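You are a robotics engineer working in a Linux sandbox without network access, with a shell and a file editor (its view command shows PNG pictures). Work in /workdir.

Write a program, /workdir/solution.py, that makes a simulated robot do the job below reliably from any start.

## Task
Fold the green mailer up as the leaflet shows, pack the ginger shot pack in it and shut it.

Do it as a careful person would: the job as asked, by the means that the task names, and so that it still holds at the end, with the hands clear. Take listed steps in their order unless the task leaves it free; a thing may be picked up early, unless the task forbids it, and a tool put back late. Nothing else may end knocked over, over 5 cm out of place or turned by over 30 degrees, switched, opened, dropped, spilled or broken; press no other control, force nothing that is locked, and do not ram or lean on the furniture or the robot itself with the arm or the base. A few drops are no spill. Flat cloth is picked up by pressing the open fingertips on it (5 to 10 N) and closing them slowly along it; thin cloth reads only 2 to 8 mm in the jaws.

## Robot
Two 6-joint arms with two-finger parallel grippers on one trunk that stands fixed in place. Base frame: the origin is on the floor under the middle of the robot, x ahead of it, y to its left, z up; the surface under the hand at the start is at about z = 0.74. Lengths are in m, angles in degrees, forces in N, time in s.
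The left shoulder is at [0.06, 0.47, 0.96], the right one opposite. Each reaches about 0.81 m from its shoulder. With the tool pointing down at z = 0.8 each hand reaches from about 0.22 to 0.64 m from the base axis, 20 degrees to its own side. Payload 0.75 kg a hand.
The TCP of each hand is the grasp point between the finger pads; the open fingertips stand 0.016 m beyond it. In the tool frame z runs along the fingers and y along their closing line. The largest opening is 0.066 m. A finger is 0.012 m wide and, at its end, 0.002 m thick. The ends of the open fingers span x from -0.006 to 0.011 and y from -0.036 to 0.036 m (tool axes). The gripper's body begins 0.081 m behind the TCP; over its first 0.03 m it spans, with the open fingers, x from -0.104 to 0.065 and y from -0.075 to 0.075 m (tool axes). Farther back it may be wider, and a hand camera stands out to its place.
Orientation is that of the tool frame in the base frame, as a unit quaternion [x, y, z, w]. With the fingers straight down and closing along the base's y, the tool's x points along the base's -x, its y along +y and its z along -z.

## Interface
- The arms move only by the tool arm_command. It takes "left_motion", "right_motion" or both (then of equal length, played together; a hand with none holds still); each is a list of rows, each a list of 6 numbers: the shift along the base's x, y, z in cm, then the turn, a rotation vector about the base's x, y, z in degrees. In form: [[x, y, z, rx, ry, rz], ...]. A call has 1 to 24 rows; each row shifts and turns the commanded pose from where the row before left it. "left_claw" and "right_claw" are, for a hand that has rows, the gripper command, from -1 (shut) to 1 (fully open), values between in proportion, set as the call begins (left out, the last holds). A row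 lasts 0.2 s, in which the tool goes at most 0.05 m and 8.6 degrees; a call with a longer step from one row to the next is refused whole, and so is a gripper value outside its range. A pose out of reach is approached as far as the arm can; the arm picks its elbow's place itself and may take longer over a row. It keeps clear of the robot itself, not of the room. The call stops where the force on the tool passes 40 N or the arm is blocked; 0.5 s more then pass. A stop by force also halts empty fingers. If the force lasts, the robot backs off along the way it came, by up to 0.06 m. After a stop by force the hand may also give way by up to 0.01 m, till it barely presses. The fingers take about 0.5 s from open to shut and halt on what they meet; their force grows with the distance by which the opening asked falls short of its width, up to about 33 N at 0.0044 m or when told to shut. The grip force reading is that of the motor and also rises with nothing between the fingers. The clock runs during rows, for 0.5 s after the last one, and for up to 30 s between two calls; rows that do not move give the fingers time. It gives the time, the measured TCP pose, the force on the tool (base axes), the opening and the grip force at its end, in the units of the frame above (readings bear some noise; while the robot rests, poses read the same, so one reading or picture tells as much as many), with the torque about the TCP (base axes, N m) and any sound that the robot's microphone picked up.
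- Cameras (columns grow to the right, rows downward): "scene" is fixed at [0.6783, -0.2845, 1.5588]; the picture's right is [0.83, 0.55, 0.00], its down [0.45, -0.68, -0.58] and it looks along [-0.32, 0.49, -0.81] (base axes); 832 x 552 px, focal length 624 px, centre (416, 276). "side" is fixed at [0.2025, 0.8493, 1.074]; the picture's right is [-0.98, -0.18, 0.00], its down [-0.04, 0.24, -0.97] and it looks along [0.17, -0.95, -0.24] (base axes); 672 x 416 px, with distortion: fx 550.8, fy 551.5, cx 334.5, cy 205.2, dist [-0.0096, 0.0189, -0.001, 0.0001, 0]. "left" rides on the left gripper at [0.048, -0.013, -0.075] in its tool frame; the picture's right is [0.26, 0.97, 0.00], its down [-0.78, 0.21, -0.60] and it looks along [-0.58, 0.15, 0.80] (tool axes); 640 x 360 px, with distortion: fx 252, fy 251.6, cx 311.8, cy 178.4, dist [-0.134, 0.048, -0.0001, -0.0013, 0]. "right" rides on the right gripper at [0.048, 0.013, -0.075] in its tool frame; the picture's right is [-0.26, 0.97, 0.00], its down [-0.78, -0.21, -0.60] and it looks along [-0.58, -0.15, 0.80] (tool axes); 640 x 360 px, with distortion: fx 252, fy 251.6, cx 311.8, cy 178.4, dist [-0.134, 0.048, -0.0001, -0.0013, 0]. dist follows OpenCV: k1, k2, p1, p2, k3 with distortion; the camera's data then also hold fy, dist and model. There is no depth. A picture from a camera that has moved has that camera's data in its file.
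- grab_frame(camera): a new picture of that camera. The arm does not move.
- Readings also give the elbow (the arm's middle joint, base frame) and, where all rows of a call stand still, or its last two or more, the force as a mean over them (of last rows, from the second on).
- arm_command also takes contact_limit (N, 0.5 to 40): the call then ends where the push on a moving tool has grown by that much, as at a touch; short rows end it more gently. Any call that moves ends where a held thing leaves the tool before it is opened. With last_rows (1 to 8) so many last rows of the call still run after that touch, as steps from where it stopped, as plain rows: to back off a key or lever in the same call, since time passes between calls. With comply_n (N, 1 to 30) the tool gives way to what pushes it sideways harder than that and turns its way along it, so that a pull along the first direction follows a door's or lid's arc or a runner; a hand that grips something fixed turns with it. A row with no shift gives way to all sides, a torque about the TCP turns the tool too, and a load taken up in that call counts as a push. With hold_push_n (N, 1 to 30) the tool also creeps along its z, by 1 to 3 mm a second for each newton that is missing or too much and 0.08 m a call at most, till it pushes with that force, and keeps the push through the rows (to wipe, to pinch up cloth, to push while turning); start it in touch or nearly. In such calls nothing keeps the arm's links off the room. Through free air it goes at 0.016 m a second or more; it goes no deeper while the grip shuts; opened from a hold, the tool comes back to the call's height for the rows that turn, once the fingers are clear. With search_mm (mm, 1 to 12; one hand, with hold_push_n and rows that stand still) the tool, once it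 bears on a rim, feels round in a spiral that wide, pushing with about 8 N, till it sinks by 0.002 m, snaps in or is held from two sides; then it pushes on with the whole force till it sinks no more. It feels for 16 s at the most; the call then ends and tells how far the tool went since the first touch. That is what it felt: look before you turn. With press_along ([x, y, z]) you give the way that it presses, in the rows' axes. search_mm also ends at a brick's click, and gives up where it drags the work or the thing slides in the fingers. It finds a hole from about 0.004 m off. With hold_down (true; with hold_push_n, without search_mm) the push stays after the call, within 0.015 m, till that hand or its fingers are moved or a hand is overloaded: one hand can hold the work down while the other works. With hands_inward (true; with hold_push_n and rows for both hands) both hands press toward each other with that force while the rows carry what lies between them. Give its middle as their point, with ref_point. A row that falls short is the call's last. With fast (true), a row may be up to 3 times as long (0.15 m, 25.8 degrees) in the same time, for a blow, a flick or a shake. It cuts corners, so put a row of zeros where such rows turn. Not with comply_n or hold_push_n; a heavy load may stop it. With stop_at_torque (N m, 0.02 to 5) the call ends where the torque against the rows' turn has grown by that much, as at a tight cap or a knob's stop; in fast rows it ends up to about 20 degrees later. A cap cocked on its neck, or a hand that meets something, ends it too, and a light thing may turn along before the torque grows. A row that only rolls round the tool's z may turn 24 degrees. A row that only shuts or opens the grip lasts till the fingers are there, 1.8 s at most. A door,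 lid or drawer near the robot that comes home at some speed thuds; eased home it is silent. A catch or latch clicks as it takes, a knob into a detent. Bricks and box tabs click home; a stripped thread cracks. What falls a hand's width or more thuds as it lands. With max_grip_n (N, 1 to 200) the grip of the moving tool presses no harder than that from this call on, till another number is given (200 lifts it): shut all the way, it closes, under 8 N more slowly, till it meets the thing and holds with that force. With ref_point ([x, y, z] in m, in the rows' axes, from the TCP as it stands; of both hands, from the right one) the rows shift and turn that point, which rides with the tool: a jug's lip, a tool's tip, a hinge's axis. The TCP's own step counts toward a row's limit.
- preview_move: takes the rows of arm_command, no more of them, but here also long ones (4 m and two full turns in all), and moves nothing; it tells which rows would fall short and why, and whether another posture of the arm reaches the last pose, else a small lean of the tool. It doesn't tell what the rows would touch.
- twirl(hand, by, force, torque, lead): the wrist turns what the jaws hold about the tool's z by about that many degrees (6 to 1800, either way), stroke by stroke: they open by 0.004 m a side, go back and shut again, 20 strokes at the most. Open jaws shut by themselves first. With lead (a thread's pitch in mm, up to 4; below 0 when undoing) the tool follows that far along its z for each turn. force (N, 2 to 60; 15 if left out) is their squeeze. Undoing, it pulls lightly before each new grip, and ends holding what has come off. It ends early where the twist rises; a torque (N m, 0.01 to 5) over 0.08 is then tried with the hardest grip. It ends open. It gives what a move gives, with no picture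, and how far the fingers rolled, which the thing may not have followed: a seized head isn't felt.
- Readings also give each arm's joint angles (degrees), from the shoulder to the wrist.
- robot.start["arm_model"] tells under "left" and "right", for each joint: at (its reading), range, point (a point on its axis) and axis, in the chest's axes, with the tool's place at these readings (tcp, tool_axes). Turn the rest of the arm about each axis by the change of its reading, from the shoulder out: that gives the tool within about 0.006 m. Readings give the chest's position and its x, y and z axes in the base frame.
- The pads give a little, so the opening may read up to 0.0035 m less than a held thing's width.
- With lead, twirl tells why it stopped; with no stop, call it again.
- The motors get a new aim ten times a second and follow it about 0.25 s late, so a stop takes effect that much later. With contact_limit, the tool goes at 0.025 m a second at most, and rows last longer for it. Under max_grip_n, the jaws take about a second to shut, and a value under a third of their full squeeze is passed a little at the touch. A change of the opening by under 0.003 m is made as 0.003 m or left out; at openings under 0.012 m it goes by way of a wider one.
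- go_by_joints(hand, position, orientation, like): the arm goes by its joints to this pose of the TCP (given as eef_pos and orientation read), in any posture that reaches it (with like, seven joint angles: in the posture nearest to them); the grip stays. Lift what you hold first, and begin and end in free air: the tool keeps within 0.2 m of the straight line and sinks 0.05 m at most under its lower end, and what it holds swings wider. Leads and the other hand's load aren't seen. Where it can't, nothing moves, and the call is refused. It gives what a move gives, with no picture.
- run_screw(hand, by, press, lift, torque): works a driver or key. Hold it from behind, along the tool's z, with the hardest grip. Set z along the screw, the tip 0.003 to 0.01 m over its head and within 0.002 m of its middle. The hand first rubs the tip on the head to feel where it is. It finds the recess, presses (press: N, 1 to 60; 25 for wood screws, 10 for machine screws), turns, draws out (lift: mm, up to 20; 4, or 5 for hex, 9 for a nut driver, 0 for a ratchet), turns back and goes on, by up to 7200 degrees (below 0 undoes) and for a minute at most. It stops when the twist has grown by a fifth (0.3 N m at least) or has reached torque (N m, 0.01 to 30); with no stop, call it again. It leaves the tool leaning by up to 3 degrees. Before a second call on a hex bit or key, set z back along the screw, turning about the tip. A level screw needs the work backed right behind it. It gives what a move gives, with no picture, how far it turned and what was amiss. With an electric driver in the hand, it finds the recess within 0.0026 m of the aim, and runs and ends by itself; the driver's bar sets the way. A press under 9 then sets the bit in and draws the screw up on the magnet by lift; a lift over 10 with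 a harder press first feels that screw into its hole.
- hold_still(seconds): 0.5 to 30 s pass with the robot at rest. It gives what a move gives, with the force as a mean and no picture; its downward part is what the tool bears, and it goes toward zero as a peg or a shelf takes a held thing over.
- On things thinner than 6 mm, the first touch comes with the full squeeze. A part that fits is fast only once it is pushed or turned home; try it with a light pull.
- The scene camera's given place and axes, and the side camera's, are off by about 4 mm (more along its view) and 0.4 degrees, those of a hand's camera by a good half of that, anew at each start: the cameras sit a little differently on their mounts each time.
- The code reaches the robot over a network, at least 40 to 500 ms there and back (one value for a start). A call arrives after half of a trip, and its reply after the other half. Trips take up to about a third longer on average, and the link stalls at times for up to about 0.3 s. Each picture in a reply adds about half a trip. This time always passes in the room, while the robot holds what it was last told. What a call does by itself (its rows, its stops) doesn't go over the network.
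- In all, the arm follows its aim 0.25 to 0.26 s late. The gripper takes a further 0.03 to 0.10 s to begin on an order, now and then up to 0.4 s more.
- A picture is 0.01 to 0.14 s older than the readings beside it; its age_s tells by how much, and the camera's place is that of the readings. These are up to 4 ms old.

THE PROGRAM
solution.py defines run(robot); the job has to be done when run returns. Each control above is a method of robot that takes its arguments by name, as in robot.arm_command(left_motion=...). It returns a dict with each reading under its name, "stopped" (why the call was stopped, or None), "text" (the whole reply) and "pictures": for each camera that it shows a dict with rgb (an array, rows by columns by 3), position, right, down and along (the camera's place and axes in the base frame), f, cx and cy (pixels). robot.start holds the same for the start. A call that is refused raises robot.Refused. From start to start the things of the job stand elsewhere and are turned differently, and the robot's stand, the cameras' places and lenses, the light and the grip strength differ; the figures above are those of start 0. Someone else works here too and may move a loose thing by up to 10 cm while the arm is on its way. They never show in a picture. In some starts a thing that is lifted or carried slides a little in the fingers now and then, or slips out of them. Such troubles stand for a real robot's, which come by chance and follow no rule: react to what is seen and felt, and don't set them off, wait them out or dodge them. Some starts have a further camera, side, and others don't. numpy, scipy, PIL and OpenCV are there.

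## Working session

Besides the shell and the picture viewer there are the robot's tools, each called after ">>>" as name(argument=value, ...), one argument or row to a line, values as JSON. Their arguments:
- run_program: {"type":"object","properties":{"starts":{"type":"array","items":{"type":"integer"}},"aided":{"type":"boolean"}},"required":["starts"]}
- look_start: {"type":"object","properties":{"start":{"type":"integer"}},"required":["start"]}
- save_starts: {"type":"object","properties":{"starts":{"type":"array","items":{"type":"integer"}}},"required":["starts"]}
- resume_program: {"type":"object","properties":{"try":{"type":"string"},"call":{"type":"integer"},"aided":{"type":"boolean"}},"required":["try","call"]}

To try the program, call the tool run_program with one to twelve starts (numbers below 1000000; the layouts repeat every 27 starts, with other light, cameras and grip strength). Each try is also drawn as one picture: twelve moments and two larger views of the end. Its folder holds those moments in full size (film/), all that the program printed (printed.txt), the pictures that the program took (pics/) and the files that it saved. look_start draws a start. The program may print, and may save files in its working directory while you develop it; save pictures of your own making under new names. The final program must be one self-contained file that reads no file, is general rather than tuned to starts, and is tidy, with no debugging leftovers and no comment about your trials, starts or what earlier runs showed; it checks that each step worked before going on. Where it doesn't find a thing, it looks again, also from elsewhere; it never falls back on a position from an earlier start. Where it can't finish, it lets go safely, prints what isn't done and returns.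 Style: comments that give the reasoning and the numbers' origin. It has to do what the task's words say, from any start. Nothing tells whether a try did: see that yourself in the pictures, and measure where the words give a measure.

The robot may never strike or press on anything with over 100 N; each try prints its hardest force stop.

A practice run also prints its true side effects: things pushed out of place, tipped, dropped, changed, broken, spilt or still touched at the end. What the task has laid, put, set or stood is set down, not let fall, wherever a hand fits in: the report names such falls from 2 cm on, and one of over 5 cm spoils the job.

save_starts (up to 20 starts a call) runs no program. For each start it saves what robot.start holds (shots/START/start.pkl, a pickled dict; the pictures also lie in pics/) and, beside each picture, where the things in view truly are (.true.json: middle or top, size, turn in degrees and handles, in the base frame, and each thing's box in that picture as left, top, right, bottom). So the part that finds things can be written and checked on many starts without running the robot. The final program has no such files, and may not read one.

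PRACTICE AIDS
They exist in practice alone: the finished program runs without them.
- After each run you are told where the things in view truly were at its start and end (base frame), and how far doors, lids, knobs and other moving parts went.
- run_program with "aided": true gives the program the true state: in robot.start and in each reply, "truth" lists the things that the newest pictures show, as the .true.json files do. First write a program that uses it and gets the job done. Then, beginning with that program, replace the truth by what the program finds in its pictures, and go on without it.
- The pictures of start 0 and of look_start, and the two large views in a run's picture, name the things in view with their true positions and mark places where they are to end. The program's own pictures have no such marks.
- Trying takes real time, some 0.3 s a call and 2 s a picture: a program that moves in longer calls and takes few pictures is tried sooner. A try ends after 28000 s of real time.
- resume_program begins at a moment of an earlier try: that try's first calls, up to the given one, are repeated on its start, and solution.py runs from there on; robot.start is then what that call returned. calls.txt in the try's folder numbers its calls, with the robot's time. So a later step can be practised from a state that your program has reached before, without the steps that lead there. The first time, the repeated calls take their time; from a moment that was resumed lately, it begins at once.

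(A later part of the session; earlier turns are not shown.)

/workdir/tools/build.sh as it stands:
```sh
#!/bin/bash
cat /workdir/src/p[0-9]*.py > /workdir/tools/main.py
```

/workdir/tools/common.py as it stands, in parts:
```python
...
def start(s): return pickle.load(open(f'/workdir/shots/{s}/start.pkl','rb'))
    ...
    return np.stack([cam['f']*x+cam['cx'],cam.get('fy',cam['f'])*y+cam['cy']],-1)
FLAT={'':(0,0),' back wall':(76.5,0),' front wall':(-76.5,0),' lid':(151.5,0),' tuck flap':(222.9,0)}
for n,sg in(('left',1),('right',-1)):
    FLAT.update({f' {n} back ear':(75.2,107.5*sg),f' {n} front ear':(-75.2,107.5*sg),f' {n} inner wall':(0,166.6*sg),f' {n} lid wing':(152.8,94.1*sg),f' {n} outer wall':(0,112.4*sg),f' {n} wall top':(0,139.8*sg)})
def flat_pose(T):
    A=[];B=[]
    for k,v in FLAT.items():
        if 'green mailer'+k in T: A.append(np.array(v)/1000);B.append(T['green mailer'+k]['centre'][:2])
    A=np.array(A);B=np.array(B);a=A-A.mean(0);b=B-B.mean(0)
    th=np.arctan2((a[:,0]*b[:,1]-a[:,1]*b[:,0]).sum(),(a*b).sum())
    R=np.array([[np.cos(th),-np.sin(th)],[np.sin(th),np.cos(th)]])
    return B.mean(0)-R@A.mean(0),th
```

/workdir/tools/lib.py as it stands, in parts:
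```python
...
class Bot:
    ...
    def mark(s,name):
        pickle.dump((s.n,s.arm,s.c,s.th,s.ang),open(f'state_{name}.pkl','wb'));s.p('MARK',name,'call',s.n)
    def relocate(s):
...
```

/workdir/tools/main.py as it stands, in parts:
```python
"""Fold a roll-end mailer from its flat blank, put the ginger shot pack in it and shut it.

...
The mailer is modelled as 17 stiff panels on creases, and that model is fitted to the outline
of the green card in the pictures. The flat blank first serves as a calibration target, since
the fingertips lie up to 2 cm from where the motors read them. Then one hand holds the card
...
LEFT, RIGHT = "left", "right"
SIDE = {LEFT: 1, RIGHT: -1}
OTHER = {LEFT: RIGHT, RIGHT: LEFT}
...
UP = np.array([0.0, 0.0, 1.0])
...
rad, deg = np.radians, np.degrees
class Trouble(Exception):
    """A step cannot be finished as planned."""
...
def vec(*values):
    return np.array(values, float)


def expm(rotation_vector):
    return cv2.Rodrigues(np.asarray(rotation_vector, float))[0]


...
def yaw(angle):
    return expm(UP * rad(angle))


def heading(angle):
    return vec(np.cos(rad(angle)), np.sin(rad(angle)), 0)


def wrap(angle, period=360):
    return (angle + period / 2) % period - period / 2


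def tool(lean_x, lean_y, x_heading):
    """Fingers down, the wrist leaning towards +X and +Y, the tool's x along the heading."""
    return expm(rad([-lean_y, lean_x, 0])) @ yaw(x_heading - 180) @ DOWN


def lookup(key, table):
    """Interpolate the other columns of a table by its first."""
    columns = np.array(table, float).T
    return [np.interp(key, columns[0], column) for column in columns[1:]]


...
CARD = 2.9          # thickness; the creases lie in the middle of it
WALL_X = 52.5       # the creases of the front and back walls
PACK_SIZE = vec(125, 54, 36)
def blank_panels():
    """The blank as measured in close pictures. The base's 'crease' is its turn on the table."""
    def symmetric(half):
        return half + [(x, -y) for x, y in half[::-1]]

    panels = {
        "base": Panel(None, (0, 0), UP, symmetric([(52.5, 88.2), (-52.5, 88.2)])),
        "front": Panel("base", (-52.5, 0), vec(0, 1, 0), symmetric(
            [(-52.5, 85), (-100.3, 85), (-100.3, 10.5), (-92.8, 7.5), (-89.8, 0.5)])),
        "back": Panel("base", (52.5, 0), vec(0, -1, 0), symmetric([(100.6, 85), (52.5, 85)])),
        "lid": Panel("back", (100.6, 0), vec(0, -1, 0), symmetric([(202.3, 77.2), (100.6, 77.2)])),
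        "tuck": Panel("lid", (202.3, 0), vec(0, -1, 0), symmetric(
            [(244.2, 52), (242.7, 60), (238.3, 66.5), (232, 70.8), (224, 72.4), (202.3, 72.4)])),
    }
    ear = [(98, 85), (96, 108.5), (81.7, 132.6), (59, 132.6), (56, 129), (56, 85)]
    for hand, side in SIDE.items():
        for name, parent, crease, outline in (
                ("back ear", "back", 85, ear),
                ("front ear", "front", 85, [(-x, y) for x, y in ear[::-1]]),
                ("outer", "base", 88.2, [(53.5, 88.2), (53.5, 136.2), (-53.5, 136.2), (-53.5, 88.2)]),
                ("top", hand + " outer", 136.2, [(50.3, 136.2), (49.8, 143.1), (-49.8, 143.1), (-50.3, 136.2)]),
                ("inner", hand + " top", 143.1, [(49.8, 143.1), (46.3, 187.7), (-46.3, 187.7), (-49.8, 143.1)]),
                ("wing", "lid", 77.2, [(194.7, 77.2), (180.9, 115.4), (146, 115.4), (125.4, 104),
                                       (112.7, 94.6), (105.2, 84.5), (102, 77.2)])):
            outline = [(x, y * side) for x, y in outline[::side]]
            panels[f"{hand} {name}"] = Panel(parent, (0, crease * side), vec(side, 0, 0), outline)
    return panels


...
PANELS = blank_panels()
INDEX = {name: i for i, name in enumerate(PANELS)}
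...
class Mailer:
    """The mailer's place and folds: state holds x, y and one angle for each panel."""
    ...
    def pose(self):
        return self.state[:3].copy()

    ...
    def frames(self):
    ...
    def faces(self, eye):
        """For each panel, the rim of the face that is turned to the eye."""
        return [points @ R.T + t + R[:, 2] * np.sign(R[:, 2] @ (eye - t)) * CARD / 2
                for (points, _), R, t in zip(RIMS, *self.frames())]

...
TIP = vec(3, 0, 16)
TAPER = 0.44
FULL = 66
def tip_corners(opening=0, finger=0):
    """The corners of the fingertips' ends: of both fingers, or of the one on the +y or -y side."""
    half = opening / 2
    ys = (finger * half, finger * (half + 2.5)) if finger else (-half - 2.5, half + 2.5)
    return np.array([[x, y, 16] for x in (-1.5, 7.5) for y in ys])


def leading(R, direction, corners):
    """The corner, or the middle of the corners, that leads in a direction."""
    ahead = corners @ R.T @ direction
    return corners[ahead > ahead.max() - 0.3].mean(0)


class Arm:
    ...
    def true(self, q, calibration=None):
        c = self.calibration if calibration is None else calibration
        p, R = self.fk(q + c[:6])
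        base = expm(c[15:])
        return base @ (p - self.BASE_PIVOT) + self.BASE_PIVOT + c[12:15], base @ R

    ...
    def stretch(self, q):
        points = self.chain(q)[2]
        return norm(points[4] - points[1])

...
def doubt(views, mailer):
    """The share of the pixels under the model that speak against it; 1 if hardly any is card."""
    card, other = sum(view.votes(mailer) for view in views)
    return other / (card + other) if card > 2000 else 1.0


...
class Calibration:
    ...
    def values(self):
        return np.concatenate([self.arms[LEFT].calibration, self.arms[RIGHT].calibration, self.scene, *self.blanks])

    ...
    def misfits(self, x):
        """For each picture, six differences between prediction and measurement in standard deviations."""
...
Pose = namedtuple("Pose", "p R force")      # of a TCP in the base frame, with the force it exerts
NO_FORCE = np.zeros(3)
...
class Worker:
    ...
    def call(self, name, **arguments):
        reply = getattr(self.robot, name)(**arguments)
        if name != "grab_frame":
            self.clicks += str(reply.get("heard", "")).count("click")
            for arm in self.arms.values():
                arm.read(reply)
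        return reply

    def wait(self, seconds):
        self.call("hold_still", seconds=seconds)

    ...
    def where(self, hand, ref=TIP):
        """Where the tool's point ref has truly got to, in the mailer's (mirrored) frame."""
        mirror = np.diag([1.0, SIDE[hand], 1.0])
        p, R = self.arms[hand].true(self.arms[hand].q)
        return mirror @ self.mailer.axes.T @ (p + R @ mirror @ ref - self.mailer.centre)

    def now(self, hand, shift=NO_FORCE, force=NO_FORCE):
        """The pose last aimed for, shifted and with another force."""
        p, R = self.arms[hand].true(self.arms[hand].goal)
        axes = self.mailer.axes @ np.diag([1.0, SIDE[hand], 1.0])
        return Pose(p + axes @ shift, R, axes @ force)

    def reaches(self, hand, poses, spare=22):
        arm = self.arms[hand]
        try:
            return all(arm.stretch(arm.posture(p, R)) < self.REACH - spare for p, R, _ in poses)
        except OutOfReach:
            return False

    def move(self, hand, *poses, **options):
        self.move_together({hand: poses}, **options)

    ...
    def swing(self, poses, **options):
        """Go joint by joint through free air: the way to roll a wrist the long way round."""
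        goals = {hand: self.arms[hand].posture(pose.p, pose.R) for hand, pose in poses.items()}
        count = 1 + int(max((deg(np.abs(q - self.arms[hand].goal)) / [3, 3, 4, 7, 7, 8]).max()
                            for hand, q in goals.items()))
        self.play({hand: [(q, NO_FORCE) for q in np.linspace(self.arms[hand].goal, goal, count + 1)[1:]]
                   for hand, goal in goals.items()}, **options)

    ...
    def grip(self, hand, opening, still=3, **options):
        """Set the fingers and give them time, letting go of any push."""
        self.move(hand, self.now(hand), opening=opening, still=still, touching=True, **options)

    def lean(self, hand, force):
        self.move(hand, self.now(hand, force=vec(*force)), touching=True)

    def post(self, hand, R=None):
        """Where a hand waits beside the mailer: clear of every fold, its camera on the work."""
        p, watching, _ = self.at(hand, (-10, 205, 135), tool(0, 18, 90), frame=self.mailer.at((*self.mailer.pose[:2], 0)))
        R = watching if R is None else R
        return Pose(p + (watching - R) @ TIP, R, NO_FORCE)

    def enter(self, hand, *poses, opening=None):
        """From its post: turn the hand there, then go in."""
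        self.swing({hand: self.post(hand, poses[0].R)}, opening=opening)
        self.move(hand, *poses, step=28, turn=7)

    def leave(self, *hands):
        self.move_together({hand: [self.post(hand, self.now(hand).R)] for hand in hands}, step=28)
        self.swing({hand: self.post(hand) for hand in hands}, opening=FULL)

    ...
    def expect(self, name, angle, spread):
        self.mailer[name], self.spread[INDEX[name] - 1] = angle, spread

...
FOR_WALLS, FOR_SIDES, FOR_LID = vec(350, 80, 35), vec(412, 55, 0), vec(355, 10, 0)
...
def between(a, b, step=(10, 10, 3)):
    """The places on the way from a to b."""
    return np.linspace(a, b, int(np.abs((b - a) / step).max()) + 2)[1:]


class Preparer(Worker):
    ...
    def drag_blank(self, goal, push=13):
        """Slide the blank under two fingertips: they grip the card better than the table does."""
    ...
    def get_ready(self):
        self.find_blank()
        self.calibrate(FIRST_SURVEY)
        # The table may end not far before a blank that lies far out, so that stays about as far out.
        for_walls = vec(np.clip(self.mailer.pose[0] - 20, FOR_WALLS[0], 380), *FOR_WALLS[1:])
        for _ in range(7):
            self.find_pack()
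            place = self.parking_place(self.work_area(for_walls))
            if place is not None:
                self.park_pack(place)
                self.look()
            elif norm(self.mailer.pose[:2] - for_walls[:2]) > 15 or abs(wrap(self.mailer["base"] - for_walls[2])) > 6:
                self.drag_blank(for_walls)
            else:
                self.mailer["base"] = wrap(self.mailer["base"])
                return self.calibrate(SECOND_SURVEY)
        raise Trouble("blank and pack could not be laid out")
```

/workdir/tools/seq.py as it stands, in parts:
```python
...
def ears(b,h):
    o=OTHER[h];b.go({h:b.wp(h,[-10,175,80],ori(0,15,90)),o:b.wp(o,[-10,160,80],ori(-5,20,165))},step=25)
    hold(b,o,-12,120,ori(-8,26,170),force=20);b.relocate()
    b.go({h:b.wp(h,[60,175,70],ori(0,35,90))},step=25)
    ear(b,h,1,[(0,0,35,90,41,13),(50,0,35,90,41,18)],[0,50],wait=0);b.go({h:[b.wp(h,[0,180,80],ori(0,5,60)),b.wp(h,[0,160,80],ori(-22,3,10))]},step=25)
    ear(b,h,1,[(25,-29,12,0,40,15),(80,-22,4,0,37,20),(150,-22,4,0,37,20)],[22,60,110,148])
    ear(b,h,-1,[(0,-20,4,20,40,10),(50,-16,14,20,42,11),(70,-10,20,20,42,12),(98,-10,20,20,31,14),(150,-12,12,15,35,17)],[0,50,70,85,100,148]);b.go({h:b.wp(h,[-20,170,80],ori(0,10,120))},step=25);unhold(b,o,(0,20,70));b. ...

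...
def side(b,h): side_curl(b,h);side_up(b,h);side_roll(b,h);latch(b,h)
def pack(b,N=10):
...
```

```bash
cd /workdir/src && cat > p6_folds.py <<'E'
# ---------------------------------------------------------------- folding
#
# What the numbers rest on: a crease yields at about 12 degrees under 1 N m for each metre of its
# length, and keeps half of the angle it was taken to, or 0.6 of it if held there for 5 s. So a
# wall that is to stand at 85 degrees is taken to 145. That moment would slide or tip the light
# mailer, so the other hand always holds it.

class Edge:
    """A point on a flat panel's edge, which a finger takes up round the crease."""

    def __init__(self, work, hand, crease, outward, point, inward, force):
        self.work, self.hand = work, hand
        self.crease, self.point = vec(*crease, CARD / 2), vec(*point, 0)
        self.outward, self.inward = heading(outward), heading(inward)
        self.force = force      # what bends the crease from this point

    def turned(self, angle, point):
        turn = expm(np.cross(self.outward, UP) * rad(angle))
        return self.crease + turn @ (point - self.crease), turn

    def finger(self, R, opening):
        """The tip's corners of the finger that has the edge on its inner side."""
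        return tip_corners(opening, (1 if R[:, 1] @ self.inward < 0 else -1) if opening else 0)

    def catch(self, R, push):
        """Set an open finger on the table and its pad against the edge. Gives the touch and the pad's point."""
        work, hand, inward = self.work, self.hand, self.inward
        corners = self.finger(R, FULL)
        pad = leading(R, inward, corners)
        edge = self.point + UP * ((R @ pad)[2] - (corners @ R.T)[:, 2].min())

        def at(before, height, force=NO_FORCE):
            return work.at(hand, edge - inward * before + UP * height, R, pad, force)

        work.move(hand, at(22, 45), step=28, turn=7, opening=FULL)
        work.move(hand, at(20, 15))
        work.move(hand, at(14, 5), step=5)
        work.move(hand, at(9, 0, -6 * UP), step=4)
        work.move(hand, at(0, 0, 3 * inward - 6 * UP), at(0, 0, max(push, 10) * inward - 5 * UP), step=3)
        return edge + inward * np.clip((work.where(hand, pad) - edge) @ inward, -3, 1), pad

    def lift(self, R, top, push, follow):
        """Raise the edge by the pad's friction, so that the crease keeps a gap to get a finger into."""
        edge, pad = self.catch(R, push)

        def at(angle, share=1, gap=0):
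            point, turn = self.turned(angle, edge + self.outward * gap)
            force = turn @ (self.inward * push + UP * self.force * min(1, angle / 15)) * share
            return self.work.at(self.hand, point, expm(np.cross(self.outward, UP) * rad(angle * follow)) @ R, pad, force)

        self.work.move(self.hand, *map(at, np.linspace(0, top, 9)[1:]), step=8)
        self.work.move(self.hand, at(top * 0.9, 0, 2), at(top * 0.6, 0, 6), at(top * 0.3, 0, 10))

    def use(self, opening, table):
        """How the finger lies under the panel. Rows: angle, the tool's leans and heading, depth, offset."""
        self.opening, self.table = opening, table

    def under(self, angle, share=0, gap=0):
        *lean, depth, offset = lookup(angle, self.table)
        R, corners = tool(*lean), self.finger(tool(*lean), self.opening)
        facing = -self.outward * np.sin(rad(max(angle, 60))) + UP * min(np.cos(rad(angle)), 0)
        pad = leading(R, facing, corners)
        point, turn = self.turned(angle, self.point + self.outward * gap + np.cross(UP, self.outward) * offset)
        # The edge rides on the finger's face while that is steeper than the panel, else the tip bears.
        slope = deg(np.arccos(-R[:, 2] @ self.outward)) + (0 if self.opening else 21)
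        steeper = rad(max(angle, slope))
        point = point - depth * (self.outward * np.cos(steeper) + UP * np.sin(steeper))
        point[2] = max(point[2], 1 + (R @ pad)[2] - (tip_corners(self.opening) @ R.T)[:, 2].min())
        force = turn @ (UP + self.inward * np.tan(rad(np.clip(slope - angle, 0, 50)))) * self.force * share
        return self.work.at(self.hand, point, R, pad, force)

    def get_under(self, angle):
        work, hand, beside = self.work, self.hand, self.under(angle, gap=12)
        work.move(hand, beside._replace(p=beside.p + UP * 30), step=28, turn=7, opening=self.opening)
        work.move(hand, beside, step=8)
        work.move(hand, self.under(angle), self.under(angle, 0.6), step=4)

    def sweep(self, angles, share=0, gap=0, step=10):
        way = [angle for a, b in zip(angles, angles[1:]) for angle in np.linspace(a, b, int(abs(b - a) / 8) + 2)[1:]]
        self.work.move(self.hand, *(self.under(angle, share, gap) for angle in way), step=step, touching=True)


class Folder(Preparer):
    """The folds, one method for each."""

    def hover(self, hand, pose, opening):
        """Go to a pose just short of the work and look, since the mailer may have been moved meanwhile."""
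        before = self.mailer.pose
        self.enter(hand, pose(), opening=opening)
        self.look()
        if norm(self.mailer.pose - before) > 15:
            raise Trouble("the mailer has been moved")

    def hold_down(self, hand, x, y, R, force, opening=0):
        """Press a panel that stays flat onto the table."""
        lowest = leading(R, -UP, tip_corners(opening))

        def at(z, push=0):
            return self.at(hand, (x, y, z), R, lowest, -UP * push)

        self.hover(hand, lambda: at(80), opening)
        self.move(hand, at(60), at(20))
        self.move(hand, at(7), step=6)
        self.move(hand, at(3, force), step=3)

    def lift_off(self, hand, shift=(0, 10, 80)):
        self.move(hand, self.now(hand, UP * 10), self.now(hand, shift))

    def raise_edge(self, name, edge, R, top, push, follow, least):
        """Lift a flat panel till it stays up by the least angle; each new try presses harder."""
        for extra in (0, 3, 6, 3):
            if self.mailer[name] >= least:
                return
            edge.lift(R, top, push + extra, follow)
            self.expect(name, least, 6)
            self.move(edge.hand, self.now(edge.hand, UP * 45 - edge.inward * 15))
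            self.look()
        if self.mailer[name] < least:
            raise Trouble(f"the {name} wall does not come off the table")

    def fold_front(self):
        R = tool(-8, 12, 270)
        self.enter(RIGHT, self.at(RIGHT, (-110, 75, 80), R), opening=FULL)
        self.hold_down(LEFT, 27, -8, tool(27, 24, 225), 22)
        self.lean(LEFT, (-6, 0, -22))
        self.look()
        edge = Edge(self, RIGHT, (-WALL_X, 0), 180, (-100.3, 30), 0, 4)
        self.raise_edge("front", edge, R, 38, 13, 0, least=4.5)
        self.lean(LEFT, (-3, 0, -20))
        edge.use(26, [(20, -20, 14, 270, 7, 0), (45, -20, 14, 270, 8, 0), (80, -18, 16, 270, 12, 0),
                      (110, -18, 18, 270, 10, 0), (150, -18, 20, 270, 9, 0)])
        edge.get_under(self.mailer["front"])
        edge.sweep([self.mailer["front"], 143], share=1)
        self.expect("front", 80, 15)
        self.wait(8)
        edge.sweep([143, 100], step=15)
        edge.sweep([100, 80], gap=4)
        self.move(RIGHT, self.now(RIGHT, (-5, 20, 45)))
        self.lift_off(LEFT, (30, 40, 80))

    def start_back(self):
        """Back wall and lid rise as one. They are taken by a wing's corner, which the left hand reaches."""
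        R = tool(0, 18, 118)
        self.enter(LEFT, self.at(LEFT, (170, 170, 120), R), opening=FULL)
        self.hold_down(RIGHT, -22, 15, tool(4, 16, 270), 15, opening=FULL)
        self.look()
        edge = Edge(self, LEFT, (WALL_X, 0), 0, (189, 93), 195, 1.8)
        self.raise_edge("back", edge, R, 30, 5, 0.55, least=1.5)
        edge.use(FULL, [(45, 0, 18, 118, 17, 0), (90, 5, 18, 92, 17, 0)])
        edge.get_under(self.mailer["back"])
        edge.sweep([self.mailer["back"], 88], share=1)
        self.expect("back", 36, 12)
        self.expect("lid", 1, 3)
        self.expect("left wing", 1, 3)
        edge.sweep([88, 60], gap=2)
        edge.sweep([60, 40], gap=12)
        self.move(LEFT, self.now(LEFT, (0, 60, 10)))
        self.lift_off(RIGHT)

    def fold_back(self):
        """Push the lid over from behind; past 126 degrees the tip slides down to spare the lid's crease."""
        self.hold_down(RIGHT, -10, 165, tool(0, 25, 110), 18)
        self.look()
        edge, angle = Edge(self, LEFT, (WALL_X, 0), 0, (244, 40), 180, 1.2), self.mailer["back"]
        edge.use(0, [(40, 12, 18, 150, 17, 0), (70, 24, 14, 170, 17, 0), (95, 28, 12, 180, 20, -25),
                     (126, 16, 12, 180, 25, -35), (131, 16, 12, 180, 95, -35), (136, 16, 12, 180, 152, -30),
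                     (170, 8, 12, 180, 152, -30)])
        beside = edge.under(angle, gap=25)
        self.enter(LEFT, beside._replace(p=beside.p + self.mailer.axes @ vec(0, 110, 40)), opening=0)
        edge.get_under(angle)
        edge.sweep([angle, 126, 131, 136, 152], share=1)
        self.expect("back", 84, 15)
        self.wait(8)
        edge.sweep([152, 136], step=15)
        self.move(LEFT, *(self.at(LEFT, point, tool(*lean, 180)) for point, lean in (
            ((50, 15, 40), (28, 10)), ((75, 25, 50), (32, 10)), ((115, 60, 70), (28, 15)), ((90, 190, 110), (10, 15)))))
        self.lift_off(RIGHT)
        for hand in SIDE:
            self.expect(hand + " back ear", -3, 3)

    def pinch_front(self, hand, y, R):
        """Take the front wall between the fingers, low down. Gives that pose for any place of the mailer."""
        def at(z, x=-WALL_X, frame=None):
            return self.at(hand, (x, y, z), R, frame=frame)

        self.hover(hand, lambda: at(85, -58), 40)
        self.move(hand, at(70, -58), at(16, -56))
        self.move(hand, at(16), opening=0, still=3, touching=True)
        if not 0.5 < self.arms[hand].opening < 8:
            raise Trouble("the front wall is not between the fingers")
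        self.expect("front", 89, 3)
        return lambda pose: at(16, frame=self.mailer.at(pose))

    def release_front(self, hand):
        self.lean(hand, NO_FORCE)
        self.grip(hand, 40)
        self.lift_off(hand, (-8, 20, 75))

    def carry(self, goal):
        """Slide the mailer along by its front wall. Close beside a side wall the fingers need more lean."""
        y, R = (44, tool(0, 20, 270)) if self.mailer["right outer"] > 45 else (25, tool(0, 12, 270))
        ends = [self.mailer, self.mailer.at(goal)]
        hand = RIGHT if self.reaches(RIGHT, [self.at(RIGHT, (-WALL_X, y, 16), R, frame=end) for end in ends], 10) else LEFT
        front = self.mailer["front"]
        pinched = self.pinch_front(hand, y, R)
        way = between(self.mailer.pose, goal, (12, 12, 4))
        self.mailer = self.mailer.at(goal)
        self.move(hand, *map(pinched, way), touching=True)
        self.release_front(hand)
        self.expect("front", front, 4)

    def push_ear(self, hand, wall, table, first, last, hold):
        """Take an ear round with the shut fingers. Rows: angle, the tool's leans and heading, radius, height."""
        end = 1 if wall == "back" else -1
        flanks = np.array([[x, y, -d] for d in range(0, 44, 2) for x in (-4.5 - TAPER * d, 4.5 + 0.34 * d)
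                           for y in (-2.5 - TAPER * d, 2.5 + TAPER * d)])

        def at(angle, gap=0, push=0):
            *lean, radius, z = lookup(angle, table)
            R, along, normal = tool(*lean), heading(90 + end * angle), heading(90 + end * (angle + 90))
            crease = vec((WALL_X + z / np.tan(rad(self.mailer[wall]))) * end, 85, z)
            # Of the fingers' flanks, what lies within the ear's outline touches first.
            points = flanks @ R.T
            out = points @ along + radius
            points = points[(points[:, 2] + z < np.interp(out, [24, 47.6], [45, 29])) & (out < 50)]
            return self.at(hand, crease + along * radius - normal * (1.5 + (points @ normal).max() + gap), R,
                           force=normal * push)

        beside = at(first, gap=9)
        self.move(hand, beside._replace(p=beside.p + self.mailer.axes @ vec(0, 20 * SIDE[hand], 45)), step=28, turn=7)
        self.move(hand, beside)
        self.move(hand, *(at(angle, push=1.5) for angle in np.arange(last, first, -6)[::-1]), step=8)
        self.expect(f"{hand} {wall} ear", last * (0.58 if hold else 0.45), 20)
        if hold:
            self.wait(hold)
        self.move(hand, *map(at, np.linspace(last, last * 0.55, 5)[1:-1]), at(last * 0.55, gap=4))
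        self.move(hand, self.now(hand, (-10 if hold else 0, 20, 45)))

    def fold_ears(self, hand):
        """The lid's wing stands over the back ear, so that ear is first nudged out from under it."""
        self.hold_down(OTHER[hand], -12, 120, tool(-8, 26, 170), 20)
        self.look()
        self.enter(hand, self.at(hand, (60, 175, 70), tool(0, 35, 90)), opening=0)
        self.push_ear(hand, "back", [(0, 0, 35, 90, 41, 13), (50, 0, 35, 90, 41, 18)], -3, 50, 0)
        self.move(hand, self.at(hand, (0, 180, 80), tool(0, 5, 60)), self.at(hand, (0, 160, 80), tool(-22, 3, 10)), step=25)
        self.push_ear(hand, "back", [(25, -29, 12, 0, 40, 15), (80, -22, 6, 0, 37, 20)], 19, 148, 5)
        self.push_ear(hand, "front", [(0, -20, 4, 20, 40, 10), (50, -16, 14, 20, 42, 11), (70, -10, 20, 20, 42, 12),
                                      (98, -10, 20, 20, 31, 14), (150, -12, 12, 15, 35, 17)], -2, 148, 5)
        self.expect("front", self.mailer["front"] - 3, 5)
        self.expect("back", self.mailer["back"] - 2, 4)
        self.move(hand, self.at(hand, (-20, 170, 80), tool(0, 10, 60)), step=25)
        self.lift_off(OTHER[hand])

    def square_back(self, hand):
        """Push the lid upright again: with the back wall leaning, its ears stand too high for the side walls."""
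        R = tool(8, 35, 180)
        self.enter(hand, self.at(hand, (20, 190, 110), R), self.at(hand, (95, 150, 110), R),
                   self.at(hand, (95, 100, 105), R), opening=0)
        self.move(hand, self.at(hand, (52, 100, 105), R), step=8, touching=True)
        self.move(hand, self.at(hand, (85, 100, 105), R), self.at(hand, (85, 170, 105), R))
        self.expect("back", 85, 4)
        self.leave(hand)

    def curl_side(self, hand):
        """Take the flap's end up round its outermost creases by friction, to leave a gap under it."""
        R = tool(0, 10, 180)
        edge = Edge(self, hand, (0, 138), 90, (-6, 187.7), 270, 1.5)
        self.swing({hand: self.post(hand, self.at(hand, NO_FORCE, R).R)})
        point, pad = edge.catch(R, 6)

        def at(angle, push, up=edge.force, gap=0):
            p, turn = edge.turned(angle, point + edge.outward * gap)
            return self.at(hand, p, R, pad, turn @ (edge.inward * push + UP * up))

        self.move(hand, at(0, 8, -2), at(8, 7, 1), at(20, 6), at(32, 6), at(44, 6), at(56, 4), at(68, 2), step=8)
        self.expect(hand + " top", 22, 10)
        self.expect(hand + " inner", 5, 4)
        self.wait(2)
        self.move(hand, at(50, 0, 0, 2), at(25, 0, 0, 12))
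        self.move(hand, self.now(hand, (0, 10, 50)))

    def outer_pad(self, hand, opening, y, z, lean, force=(0, 0)):
        """The pad of the finger that is outside the side wall, at y and z."""
        R = tool(*lean)
        return self.at(hand, (0, y, z), R, vec(3, np.sign(R[1, 1]) * opening / 2, 16), vec(0, *force))

    def raise_side(self, hand):
        """Wedge a finger under the curled flap and take the outer wall up against the ears."""
        def at(y, z, lean_y, force=(0, 0), lean_x=0):
            return self.outer_pad(hand, FULL, y, z, (lean_x, lean_y, 180), force)

        def on(angle, push=3):
            lean_x, lean_y = lookup(angle, [(0, 0, 46), (40, 0, 44), (70, -6, 34), (100, -10, 26)])
            c, s = np.cos(rad(angle)), np.sin(rad(angle))
            return at(88.2 + 37 * c + 1.5 * s, 1.4 + 37 * s - 1.5 * c, lean_y, (-push * s, push * c), lean_x)

        # The hand only lies down as it goes in, which keeps its body off what stands farther out.
        self.enter(hand, at(205, 60, 32), at(203, 25, 32), opening=FULL)
        self.move(hand, at(198, 9, 32), step=8)
        self.move(hand, at(192, 3, 33), step=4)
        self.move(hand, at(175, 3, 38), at(158, 3, 46, (-1, 0)), at(150, 3, 46, (-1, 0)), at(128, 5, 46, (-3, 2)), step=8)
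        self.move(hand, *map(on, range(18, 91, 8)), step=8)
        self.expect(hand + " outer", 51, 14)
        self.wait(6)
        self.move(hand, on(75, 0), on(60, 0), on(45, 0))
        self.move(hand, at(137, 35, 44), at(158, 62, 44), at(215, 75, 40))

    def roll_side(self, hand):
        """Fold the inner wall over the ears with the inner finger, then close the jaws round the double wall."""
        def back_of_finger(y, z, lean_y=27, x_heading=0, force=(0, 0)):
            return self.at(hand, (0, y, z), tool(-9, lean_y, x_heading), vec(3, 26, 16), vec(0, *force))

        self.enter(hand, back_of_finger(190, 90, 18, 10), back_of_finger(190, 60, 18, 10), opening=50)
        self.move(hand, back_of_finger(165, 50, 20, 8), back_of_finger(128, 68, 25, 4))
        self.move(hand, back_of_finger(100, 79, force=(-1, 0)), back_of_finger(79, 78, force=(-2, 0)), step=8)
        self.move(hand, back_of_finger(68, 71, force=(-2, -1)), back_of_finger(59, 57, force=(-1, -2)), step=6)
        for opening, y, z, lean_y, down in ((44, 94, 28, 25, 2), (44, 92, 21, 12, 2), (36, 92, 14, 5, 2), (27, 92, 11, 2, 0)):
            self.move(hand, self.outer_pad(hand, opening, y, z, (-9, lean_y, 0), (-1, -down)), turn=6,
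                      opening=opening, still=2)

    def latch_side(self, hand):
        """Squeeze the wall's foot till the tabs have scraped over the base, then stroke them into their slots."""
        def to(opening, y, z, lean_y=0, force=(0, 0), **options):
            self.move(hand, self.outer_pad(hand, opening, y, z, (-9, lean_y, 0), force), touching=True,
                      **{"still": 3, **options})

        to(27, 91, 7, -1, step=3, still=1)
        for squeeze in (14, 200, 200):
            self.grip(hand, 0, still=0, max_grip_n=squeeze) if False else None
            self.move(hand, self.outer_pad(hand, 21, 90, 7, (-9, -1, 0)), opening=0, still=5, touching=True,
                      max_grip_n=squeeze)
            to(15, 90, 10, 5, (5, 4), turn=2)
            if self.arms[hand].opening < 12:
                break
        # The wall is 10 mm thick. Squeezed thinner, its tabs stand beyond the slots.
        to(9, 89.5, 12, still=2)
        self.grip(hand, 10, max_grip_n=200)
        to(9, 90.5, 6, force=(1, -3), step=2)
        self.move(hand, self.outer_pad(hand, 30, 100, 12, (-9, 0, 0)), opening=30, still=3, step=30)
        self.move(hand, self.outer_pad(hand, 30, 100, 75, (-9, 5, 0)))
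        for name, angle, spread in (("outer", 89, 8), ("top", 82, 8), ("inner", 98, 8), ("front ear", 89, 2), ("back ear", 89, 2)):
            self.expect(f"{hand} {name}", angle, spread)
        self.expect("back", 89, 3)

    def fold_side(self, hand):
        holder = OTHER[hand]
        self.pinch_front(holder, 44, tool(0, 20, 270))
        self.lean(holder, (0, 0, -15))
        self.look()
        if self.mailer["back"] < 83:
            self.square_back(hand)
        for _ in range(3):
            if sum(self.mailer[f"{hand} {name}"] for name in ("outer", "top", "inner")) < 12:
                self.curl_side(hand)
                self.leave(hand)
                self.look()
        if self.mailer[hand + " outer"] < 35:
            self.raise_side(hand)
            self.leave(hand)
            self.look()
        if self.mailer[hand + " outer"] < 35:
            raise Trouble(f"the {hand} outer wall has not come up")
        self.roll_side(hand)
        self.latch_side(hand)
        self.release_front(holder)

    def put_pack_in(self):
        """The pack goes in tilted towards the front, since the lid stands where the gripper's body would be."""
        self.find_pack()
        grasp = self.take_pack()

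        def at(x, y, z, tilt=15, push=0):
            R = self.mailer.axes @ expm(rad([0, -tilt, 0])) @ yaw(-90) @ grasp
            return Pose(self.mailer.centre + self.mailer.axes @ vec(x, y, z) - R @ TIP, R, -UP * push)

        held = dict(carrying=True, touching=True)
        self.move(RIGHT, self.now(RIGHT, UP * 22), step=8, **held)
        self.move(RIGHT, self.now(RIGHT, UP * 50), at(-10, -185, 95), at(-10, 0, 95), step=20, **held)
        self.move(RIGHT, at(-9, 0, 52), at(-4, 0, 44), step=8, **held)
        self.move(RIGHT, at(0, 0, 31, push=3), step=4, **held)
        self.grip(RIGHT, 61, max_grip_n=200)
        self.move(RIGHT, at(-6, 0, 48), at(-16, 0, 90), at(-16, -150, 100))

    def hold_tuck(self, hand):
        """Hold the mailer by the upright tuck flap: that steadies the lid while a wing is folded."""
        R = tool(0, 22, 90)

        def at(y, z, push=0):
            return self.at(hand, (55, y, z), R, force=-UP * push)

        self.hover(hand, lambda: self.at(hand, (55, 170, 170), tool(0, 35, 90)), 33)
        self.move(hand, at(102, 175), step=25, turn=8)
        self.move(hand, at(32, 172), at(-8, 142))
        self.move(hand, at(-8, 142), opening=0, still=3, touching=True)
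        if not 0.5 < self.arms[hand].opening < 8:
            raise Trouble("the tuck flap is not between the fingers")
        self.move(hand, at(-8, 142, 15))
        self.look()

    def release_tuck(self, hand):
        R = tool(0, 22, 90)
        self.lean(hand, NO_FORCE)
        self.move(hand, self.at(hand, (55, 0, 150), R), opening=33, still=2)
        self.move(hand, self.at(hand, (55, 40, 172), R), self.at(hand, (55, 115, 180), R), step=25)

    def squeeze_wing(self, hand):
        """Push the wing round with the finger behind it, then squeeze it flat onto the lid."""
        R, crease = tool(0, 85, 90), vec(55.5, 77.2, 118)

        def at(opening, x, y, force=(0, 0)):
            return self.at(hand, crease + (x, y, 0), R, vec(3, np.sign(-R[0, 1]) * opening / 2, 16), vec(*force, 0))

        self.enter(hand, at(36, 18, 65), opening=36)
        self.move(hand, at(36, 18, 25))
        self.move(hand, at(36, -10, 27, (-2, 0)), at(36, -26, 24, (-2, -1)), at(36, -33, 12, (-1, -2)),
                  at(36, -30, 0, (0, -2)), at(36, -28, -6, (0, -2)), step=6)
        self.expect(hand + " wing", 100, 25)
        self.move(hand, at(27, -23, -10, (0, -2)), at(27, -22, -27, (0, -1)), opening=27, step=6)
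        self.move(hand, at(0, -1.5, -27), opening=0, still=3, touching=True)
        if not 4 < self.arms[hand].opening < 10:
            raise Trouble(f"the {hand} wing is not flat on the lid between the fingers")

    def release_wing(self, hand, opening):
        self.grip(hand, opening, still=2)
        self.move(hand, self.now(hand, (0, 75, 5)))

    def fold_left_wing(self):
        self.hold_tuck(RIGHT)
        self.squeeze_wing(LEFT)
        self.wait(5)
        self.release_wing(LEFT, 50)
        self.release_tuck(RIGHT)

    def shut_lid(self):
        """Fold the right wing and the tuck flap, and take the lid down with the flap still bent.

        The lid has no catch: the flap has to spring against the front wall to hold it. So the flap
        is bent no farther than it needs to get in.
        """
        self.hold_tuck(LEFT)
        self.squeeze_wing(RIGHT)
        self.lean(RIGHT, (0, 0, -6))
        self.release_tuck(LEFT)
        upright = tool(0, 22, 90)
        behind = np.sign(-upright[0, 1])

        def on_tuck(x, z, lean_x, force=(0, 0), y=0):
            return self.at(LEFT, (55.5 + x, y, 151 + z), tool(lean_x, 22, 90), vec(3, behind * 17, 16),
                           vec(force[0], 0, force[1]))

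        self.move(LEFT, on_tuck(22, 32, -12, y=115), on_tuck(22, 27, -12), step=20, opening=34)
        self.move(LEFT, on_tuck(-10, 29, -12, (-3, 0)), on_tuck(-28, 26, -12, (-4, -2)), on_tuck(-35, 14, -8, (-2, -3)),
                  on_tuck(-31, 0, -3, (0, -5)), on_tuck(-27, -9, 0, (0, -5)), step=6)
        self.expect("tuck", 113, 8)
        self.release_wing(RIGHT, 40)
        self.look()
        # The right hand stands behind the back wall, against the push of closing.
        R = tool(8, 50, 90)
        self.move(RIGHT, self.at(RIGHT, (105, 170, 90), tool(0, 65, 90)), self.at(RIGHT, (105, 130, 50), R), step=25,
                  turn=8, opening=0)
        self.move(RIGHT, self.at(RIGHT, (105, 0, 22), R), self.at(RIGHT, (68, 0, 20), R), touching=True)

        def on_lid(angle, lean, finger, opening, up, out, force=(0, 0)):
            turn = expm(rad([0, -angle, 0]))
            return self.at(LEFT, vec(WALL_X, 0, 49.5) + turn @ vec(out, 0, up), expm(rad([0, -lean, 0])) @ upright,
                           vec(3, finger * behind * opening / 2, 16), -turn @ vec(force[0], 0, force[1]))

        self.move(LEFT, *(on_lid(angle, lean, 1, 34, 92, -26, (0.5, 5)) for angle, lean in (
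            (10, 3), (25, 8), (40, 13), (55, 20), (62, 25), (68, 30), (74, 35))), step=6)
        self.expect("lid", 88, 10)
        self.expect("tuck", 90, 8)
        self.move(LEFT, on_lid(76, 12, -1, 34, 76, 1.5, (2, 0)))
        for angle, push in ((82, 3), (88, 5), (91, 12)):
            self.move(LEFT, on_lid(angle, 5, -1, 45, 85, 1.5, (push, 0)), step=4, still=3, opening=45)
        self.wait(5)
        self.move(LEFT, on_lid(88, 5, -1, 45, 85, 11), on_lid(88, 5, -1, 45, 85, 70))
        self.move(RIGHT, self.at(RIGHT, (105, 0, 25), R), self.at(RIGHT, (105, 130, 70), R))


E
sed -i '/if False else None/d' p6_folds.py
cat > p7_job.py <<'E'
# ---------------------------------------------------------------- the job

class Job(Folder):
    """Runs the folds in the leaflet's order, each until it is seen to be done."""

    def back_off(self):
        """Let go of whatever is held, and draw both hands back along their fingers."""
        for hand, arm in self.arms.items():
            self.lean(hand, NO_FORCE)
            self.grip(hand, min(arm.opening + 25, FULL), max_grip_n=200)
            p, R, _ = self.now(hand)
            self.move(hand, Pose(p - R[:, 2] * 70 + UP * 10, R, NO_FORCE), touching=True)

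    def bring(self, place):
        """Put the mailer at a working place, unless it is near enough."""
        for _ in range(3):
            if norm(self.mailer.pose[:2] - place[:2]) < 14 and abs(self.mailer["base"] - place[2]) < 7:
                return
            if self.mailer["front"] < 60:
                self.drag_blank(place)
            else:
                self.carry(place)
                self.leave(LEFT, RIGHT)
                self.look(shift=8)
        raise Trouble("the mailer could not be slid to its place")

    def attempt(self, what, place, step, done, tries=3):
        for _ in range(tries):
            if done():
                return
            try:
                self.bring(place)
                step()
            except Trouble as trouble:
                print(f"{what}: {trouble}")
                self.back_off()
            self.leave(LEFT, RIGHT)
            self.look(shift=8)
        if not done():
            raise Trouble(f"{what} did not succeed")

    def stages(self):
        def folded(least, *names):
            return lambda: min(self.mailer[name] for name in names) >= least

        def pack_inside():
            self.find_pack()
            return norm(self.pack[:2] - self.mailer.pose[:2]) < 25

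        return [
            ("folding the front wall", self.for_walls, self.fold_front, folded(72, "front")),
            ("raising the back wall", self.for_walls, self.start_back, folded(25, "back")),
            ("folding the back wall", self.for_walls, self.fold_back, folded(74, "back")),
            ("folding the left ears", FOR_SIDES, lambda: self.fold_ears(LEFT), folded(60, "left front ear", "left back ear")),
            ("folding the right ears", FOR_SIDES, lambda: self.fold_ears(RIGHT), folded(60, "right front ear", "right back ear")),
            ("locking the right side", FOR_SIDES, lambda: self.fold_side(RIGHT), folded(75, "right outer", "right inner")),
            ("locking the left side", FOR_SIDES, lambda: self.fold_side(LEFT), folded(75, "left outer", "left inner")),
            ("putting the pack in", FOR_LID, self.put_pack_in, pack_inside),
            ("folding the left wing", FOR_LID, self.fold_left_wing, folded(85, "left wing")),
            ("shutting the lid", FOR_LID, self.shut_lid, folded(85, "lid")),
        ]


def run(robot):
    job = Job(robot)
    job.get_ready()
    for stage in job.stages():
        job.attempt(*stage)
E
sed -i 's/for_walls = vec(np.clip/self.for_walls = for_walls = vec(np.clip/' p5_setup.py
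cat > /workdir/tools/dev.py <<'E'
"""development harness round main.py: logs, truth, dry runs, saved states"""
import sys,pickle,time,inspect,copy,traceback,os
sys.path.insert(0,'/workdir/tools')
import main as M
from main import *
np.set_printoptions(precision=1,suppress=True,linewidth=200)
TN={'front':'front wall','back':'back wall','lid':'lid','tuck':'tuck flap'}
for w in SIDE: TN.update({w+' back ear':w+' back ear',w+' front ear':w+' front ear',w+' outer':w+' outer wall',w+' top':w+' wall top',w+' inner':w+' inner wall',w+' wing':w+' lid wing'})
SH=lambda k:k.replace('left ','L').replace('right ','R').replace('back ear','be').replace('front ear','fe')
g=lambda v:','.join(f'{x:.0f}' for x in v);f1=lambda v:','.join(f'{x:.1f}' for x in v)
def true_state(things,old):
    """best fit of the model to the truth's pivots and centres"""
    T={t['name']:t for t in things or []};m=Mailer(old.state)
    for k,v in TN.items():
        if 'green mailer '+v in T: m[k]=T['green mailer '+v]['now']
    t=T.get('green mailer')
    if t is None: return m,T
    m.state[:3]=t['centre'][0]*1000,t['centre'][1]*1000,wrap(t['yaw']+90)
    a=[(0,0)];b=[m.state[:2].copy()];R,tt=m.at((0,0,0)).frames()
    for k,v in TN.items():
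        x=T.get('green mailer '+v)
        if x and 'pivot' in x:
            P=PANELS[k];pv=vec(*P.pivot,1.45)
            if 'ear' in k or 'wing' in k: continue
            i=INDEX[k];a.append((R[i]@pv+tt[i])[:2]);b.append(np.array(x['pivot'][:2])*1000)
    a=np.array(a,float);b=np.array(b)
    if len(a)>3 and t.get('tilt',0)<2:
        a0=a-a.mean(0);b0=b-b.mean(0);th=deg(np.arctan2((a0[:,0]*b0[:,1]-a0[:,1]*b0[:,0]).sum(),(a0*b0).sum()));m.state[:3]=*(b.mean(0)-yaw(th)[:2,:2]@a.mean(0)),th
    return m,T
class Dev(M.Job):
    truth=None;n=0;verbose=1;stage='';off=np.zeros(3)
    def __init__(s,robot):
        super().__init__(robot);s.open(robot);s.true=Mailer()
    def open(s,robot):
        s.robot=robot;s.log=open('log.txt','w');s.rec=[];s.seen={};s.t0=time.time();s.T={};s.clock=0
    def __getstate__(s): return {k:v for k,v in s.__dict__.items() if k not in('robot','log','rec','views')}
    def p(s,*a): print(*a,file=s.log,flush=True)
    def tag(s):
        st=[(x.function,x.lineno) for x in inspect.stack(0) if x.filename.endswith('main.py') and x.function not in('move','move_together','play','swing','grip','lean','<lambda>','to','look','call','sweep','hover')]
        return f'{st[0][0]}:{st[0][1]}' if st else ''
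    def call(s,name,**k):
        r=super().call(name,**k);s.n+=1;s.clock=r.get('clock',s.clock)
        if name!='grab_frame': s.last=r
        if r.get('truth'):
            s.true,T=true_state(r['truth'],s.true);s.T.update(T)
        if name=='grab_frame': s.pic=r['pictures'][k['camera']]
        if r.get('heard'): s.p('  HEARD',s.n,r['heard'])
        if r.get('stopped'): s.p('  STOP',s.n,s.tag(),r['stopped'])
        for key,v in r.items():
            if any(w in key for w in('reach','clear','short')): s.p('  NOTE',s.n,key,v)
        return r
    def play(s,paths,*a,**k):
        super().play(paths,*a,**k)
        if s.verbose<1: return
        an={k:s.true[k] for k in TN};ch={k:v for k,v in an.items() if abs(v-s.seen.get(k,0))>2};s.seen.update(ch);out=[];big=False
        for h in paths:
            a=s.arms[h];e=(a.true(a.q)[0]-a.true(a.goal)[0])@s.mailer.axes*[1,SIDE[h],1];big|=norm(e)>5
            out.append(f'{h[0]}({g(s.where(h))}) e({g(e)}) w{a.opening:.0f}/{s.last[h+"_grasp_force"]:.0f}')
        d=s.diff();big|=norm(d-s.seen.get('d',0))>2;s.seen['d']=d
        s.p(' ' if ch or big else '.',s.n,s.tag(),*out,'|',g(d),*[f'{SH(k)}={v:.0f}' for k,v in ch.items()])
    def diff(s): d=s.true.pose-s.mailer.pose+s.off;return np.r_[(vec(*d[:2],0)@s.mailer.axes)[:2],wrap(d[2])]
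    def picture(s,name):
        v=super().picture(name);v.pic=s.pic;v.placed=(v.position,v.axes);return v
    def look(s,*a,**k):
        before=(Mailer(s.mailer.state),s.spread.copy());t0=time.time()
        try: super().look(*a,**k)
        finally:
            s.rec.append(dict(n=s.n,tag=s.tag(),stage=s.stage,before=before[0].state,spread=before[1],k=k,after=s.mailer.state.copy(),true=s.true.state.copy(),off=s.off,pack=s.T.get('ginger shot pack'),
                views=[dict(name=v.name,pic=v.pic,q=v.q,placed=v.placed,slack=v.slack) for v in s.views]))
            for v in s.views: del v.pic
            bad=[f'{SH(k)}={s.mailer[k]:.0f}/{s.true[k]:.0f}' for k in TN if (abs(s.mailer[k]-s.true[k])>2.5 and s.T) or before[1][INDEX[k]-1]>5]
            s.p('L',s.n,s.tag(),g(s.mailer.pose),'err',f1(s.diff()) if s.T else '',f'doubt {doubt(s.views,s.mailer):.3f}',*bad)
    def calibrate(s,leans):
        super().calibrate(leans);c=s.calibration
        s.off=c.blanks[-1]-s.true.pose if s.T else s.off
        s.p('CAL',len(c.samples),f'misfit {np.sqrt((c.misfits(c.values())**2).mean()):.2f} off',f1(s.off),*[f'\n   {h} {f1(deg(a.calibration[:6]))} m {f1(a.calibration[6:9])} b {f1(a.calibration[12:15])}' for h,a in s.arms.items()])
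        for x in c.samples:
            for k in('card','wood','yellow','pack','edges','normals','pic'): x.view.__dict__.pop(k,None) if x.view not in s.views else 0
    def packerr(s):
        t=s.T.get('ginger shot pack');return f1(np.r_[s.pack[:2]-np.array(t['centre'][:2])*1000-s.off[:2],wrap(s.pack[2]-t['yaw'],180)]) if t else ''
    def find_pack(s): super().find_pack();s.p('PACK',g(s.pack),'err',s.packerr())
    def take_pack(s): R=super().take_pack();s.p('TOOK',g(s.pack),'err',s.packerr(),f'w {s.arms[RIGHT].opening:.1f} lean {deg(np.arccos(-R[2,2])):.0f}');return R
    def parking_place(s,*a): r=super().parking_place(*a);s.p('PARK',r);return r
    def back_off(s): s.p('TROUBLE',s.n,repr(sys.exc_info()[1]));super().back_off()
    def mark(s,name):
        s.p(f'== {name} call {s.n} clock {s.clock:.0f} real {time.time()-s.t0:.0f}');pickle.dump(s,open(f'state_{name}.pkl','wb'))
    def finish(s): pickle.dump(s.rec,open('rec.pkl','wb'));s.p(f'== end call {s.n} clock {s.clock:.0f} real {time.time()-s.t0:.0f}')
def run_dev(robot,first=-1,last=99,state=None,extra=None):
    if state:
        j=pickle.load(open(state,'rb'));j.open(robot);j.views=[]
    else: j=Dev(robot)
    try:
        if state: j.look(shift=8)
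        if first<0: j.get_ready()
        for i,st in enumerate(j.stages()):
            if first<=i<=last: j.stage=st[0];j.mark(i);j.attempt(*st)
        j.mark('end')
        if extra: extra(j)
    except Exception: j.p(traceback.format_exc()[-700:])
    finally: j.finish()
E
cat > /workdir/tools/dry.py <<'E'
"""dry run: plans every move, prints tight clearances"""
import sys,os;sys.path.insert(0,'/workdir/tools');os.chdir('/tmp')
from dev import *
import common
def boxpts(lo,hi,n=12):
    G=np.meshgrid(*[np.linspace(a,b,max(2,int((b-a)/n)+1)) for a,b in zip(lo,hi)]);return np.stack(G,-1).reshape(-1,3)
BODY=np.vstack([boxpts([-40,-77,-100],[30,77,-68]),boxpts([30,-25,-92],[63,25,-72]),boxpts([-115,-25,-140],[-40,25,-95]),boxpts([-35,-35,-230],[35,35,-100],20),boxpts([-31,-30,-68],[31,30,-50])])
def fingers(w): return np.array([[x,sg*(w/2+y),16-d] for d in(35,45,55,65) for sg in(1,-1) for x in np.linspace(-1.5-.44*d,7.5+.34*d,5) for y in(0,min(2.5+.44*d,24)/2,min(2.5+.44*d,24))])
class Fake:
    def __init__(s,st): s.start=common.start(st)
class Dry(Dev):
    show=False
    def p(s,*a): print(*a)
    def call(s,*a,**k): return {}
    def look(s,*a,**k): pass
    def find_pack(s): pass
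    def play(s,paths,opening=None,**k):
        t=s.tag();N=len(next(iter(paths.values())));s.n+=N+4
        for h in paths:
            if opening is not None: s.arms[h].opening=opening or (54 if 'take_pack' in t else 6 if 'wing' in t else 3)
        o=dict(table=999,hands=999,reach=0,wrist=999,minx=999,card=999);pts=np.vstack([f.mean(0)+(f[::2]-f.mean(0))*k for f in s.mailer.faces(UP*2000) for k in(1,.8,.6,.4,.2)]);tree=cKDTree(pts)
        for i in [*range(0,N,2),N-1]:
            P={}
            for h,a in s.arms.items():
                q=paths[h][i][0] if h in paths else a.goal;p,R=a.true(q);P[h]=np.vstack([BODY,fingers(a.opening)])@R.T+p
                if h in paths:
                    o['card']=min(o['card'],tree.query(P[h][:len(BODY)])[0].min());o['reach']=max(o['reach'],a.stretch(q));o['table']=min(o['table'],P[h][:len(BODY),2].min()-740);o['wrist']=min(o['wrist'],abs(deg(q[4])))
                    low=P[h][P[h][:,2]<840];o['minx']=min(o['minx'],low[:,0].min() if len(low) else 999)
            o['hands']=min(o['hands'],cKDTree(P[LEFT]).query(P[RIGHT])[0].min())
        bad={k:v for k,v in o.items() if s.show or (v>570 if k=='reach' else v<dict(table=15,hands=22,wrist=15,minx=190,card=8)[k])}
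        if bad: print('  ',t,*[h[0] for h in paths],*[f'{k} {v:.0f}' for k,v in bad.items()])
        for h in paths: a=s.arms[h];a.goal,a.force=paths[h][-1];a.q=a.goal
def make(st):
    j=Dry(Fake(st));T=common.truth(st);c,th=common.flat_pose(T);j.mailer=Mailer().at((*c*1000,deg(th)));t=T['ginger shot pack'];j.pack=vec(*np.array(t['centre'][:2])*1000,t['yaw'])
    M.find_pack=lambda *a:j.pack;j.picture=lambda n:None;return j
if __name__=='__main__':
    j=make(26);j.for_walls=vec(float(sys.argv[1]) if len(sys.argv)>1 else 350,80,35);j.mailer=j.mailer.at(j.for_walls);j.swing({h:j.post(h) for h in SIDE});j.pack=vec(545,-120,90)
    for what,place,step,done in j.stages():
        print('==',what,j.n)
        try: j.bring(place);step();j.leave(LEFT,RIGHT)
        except Trouble: print(traceback.format_exc()[-900:]);break
E
/workdir/tools/build.sh; cd /workdir; python3 tools/dry.py
```

```text
== folding the front wall 22
== raising the back wall 310
== folding the back wall 590
   fold_back:1246 l card 6
   fold_back:1249 l card 1
   fold_back:1250 l card 1
== folding the left ears 811
   push_ear:1305 l wrist 13
   push_ear:1306 l wrist 10 card 2
   push_ear:1307 l wrist 10 card 6
   push_ear:1306 l minx 184
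   push_ear:1307 l wrist 13
== folding the right ears 1231
   push_ear:1306 r card 4
   push_ear:1307 r card 6
   push_ear:1306 r minx 183
   push_ear:1307 r minx 190
== locking the right side 1532
   raise_side:1380 r card 4
   roll_side:1391 r card 2
   roll_side:1393 r card 2
   roll_side:1393 r card 3
   roll_side:1393 r card 4
   roll_side:1393 r card 5
   latch_side:1402 r hands 17 card 2
   latch_side:1404 r hands 19 card 2
   latch_side:1406 r card 1
   latch_side:1410 r card 3
   latch_side:1411 r card 5
   latch_side:1412 r card 4
   latch_side:1413 r card 5
== locking the left side 2055
   raise_side:1380 l card 3
r", "left inner")),
                                                 ~~~~~~~~~~~~~~^^^^^^
  File "/workdir/tools/main.py", line 1437, in fold_side
    self.roll_side(hand)
    ~~~~~~~~~~~~~~^^^^^^
  File "/workdir/tools/main.py", line 1389, in roll_side
    self.move(hand, back_of_finger(165, 50, 20, 8), back_of_finger(128, 68, 25, 4))
    ~~~~~~~~~^^^^^^^^^^^^^^^^^^^^^^^^^^^^^^^^^^^^^^^^^^^^^^^^^^^^^^^^^^^^^^^^^^^^^^
  File "/workdir/tools/main.py", line 738, in move
    self.move_together({hand: poses}, **options)
    ~~~~~~~~~~~~~~~~~~^^^^^^^^^^^^^^^^^^^^^^^^^^
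  File "/workdir/tools/main.py", line 750, in move_together
    q = arm.check(arm.solve(a.p + p * t, expm(r * t) @ a.R, joints[hand][-1][0]))
  File "/workdir/tools/main.py", line 305, in check
    raise OutOfReach(f"the {self.hand} arm would run into a joint's stop")
main.OutOfReach: the left arm would run into a joint's stop
```

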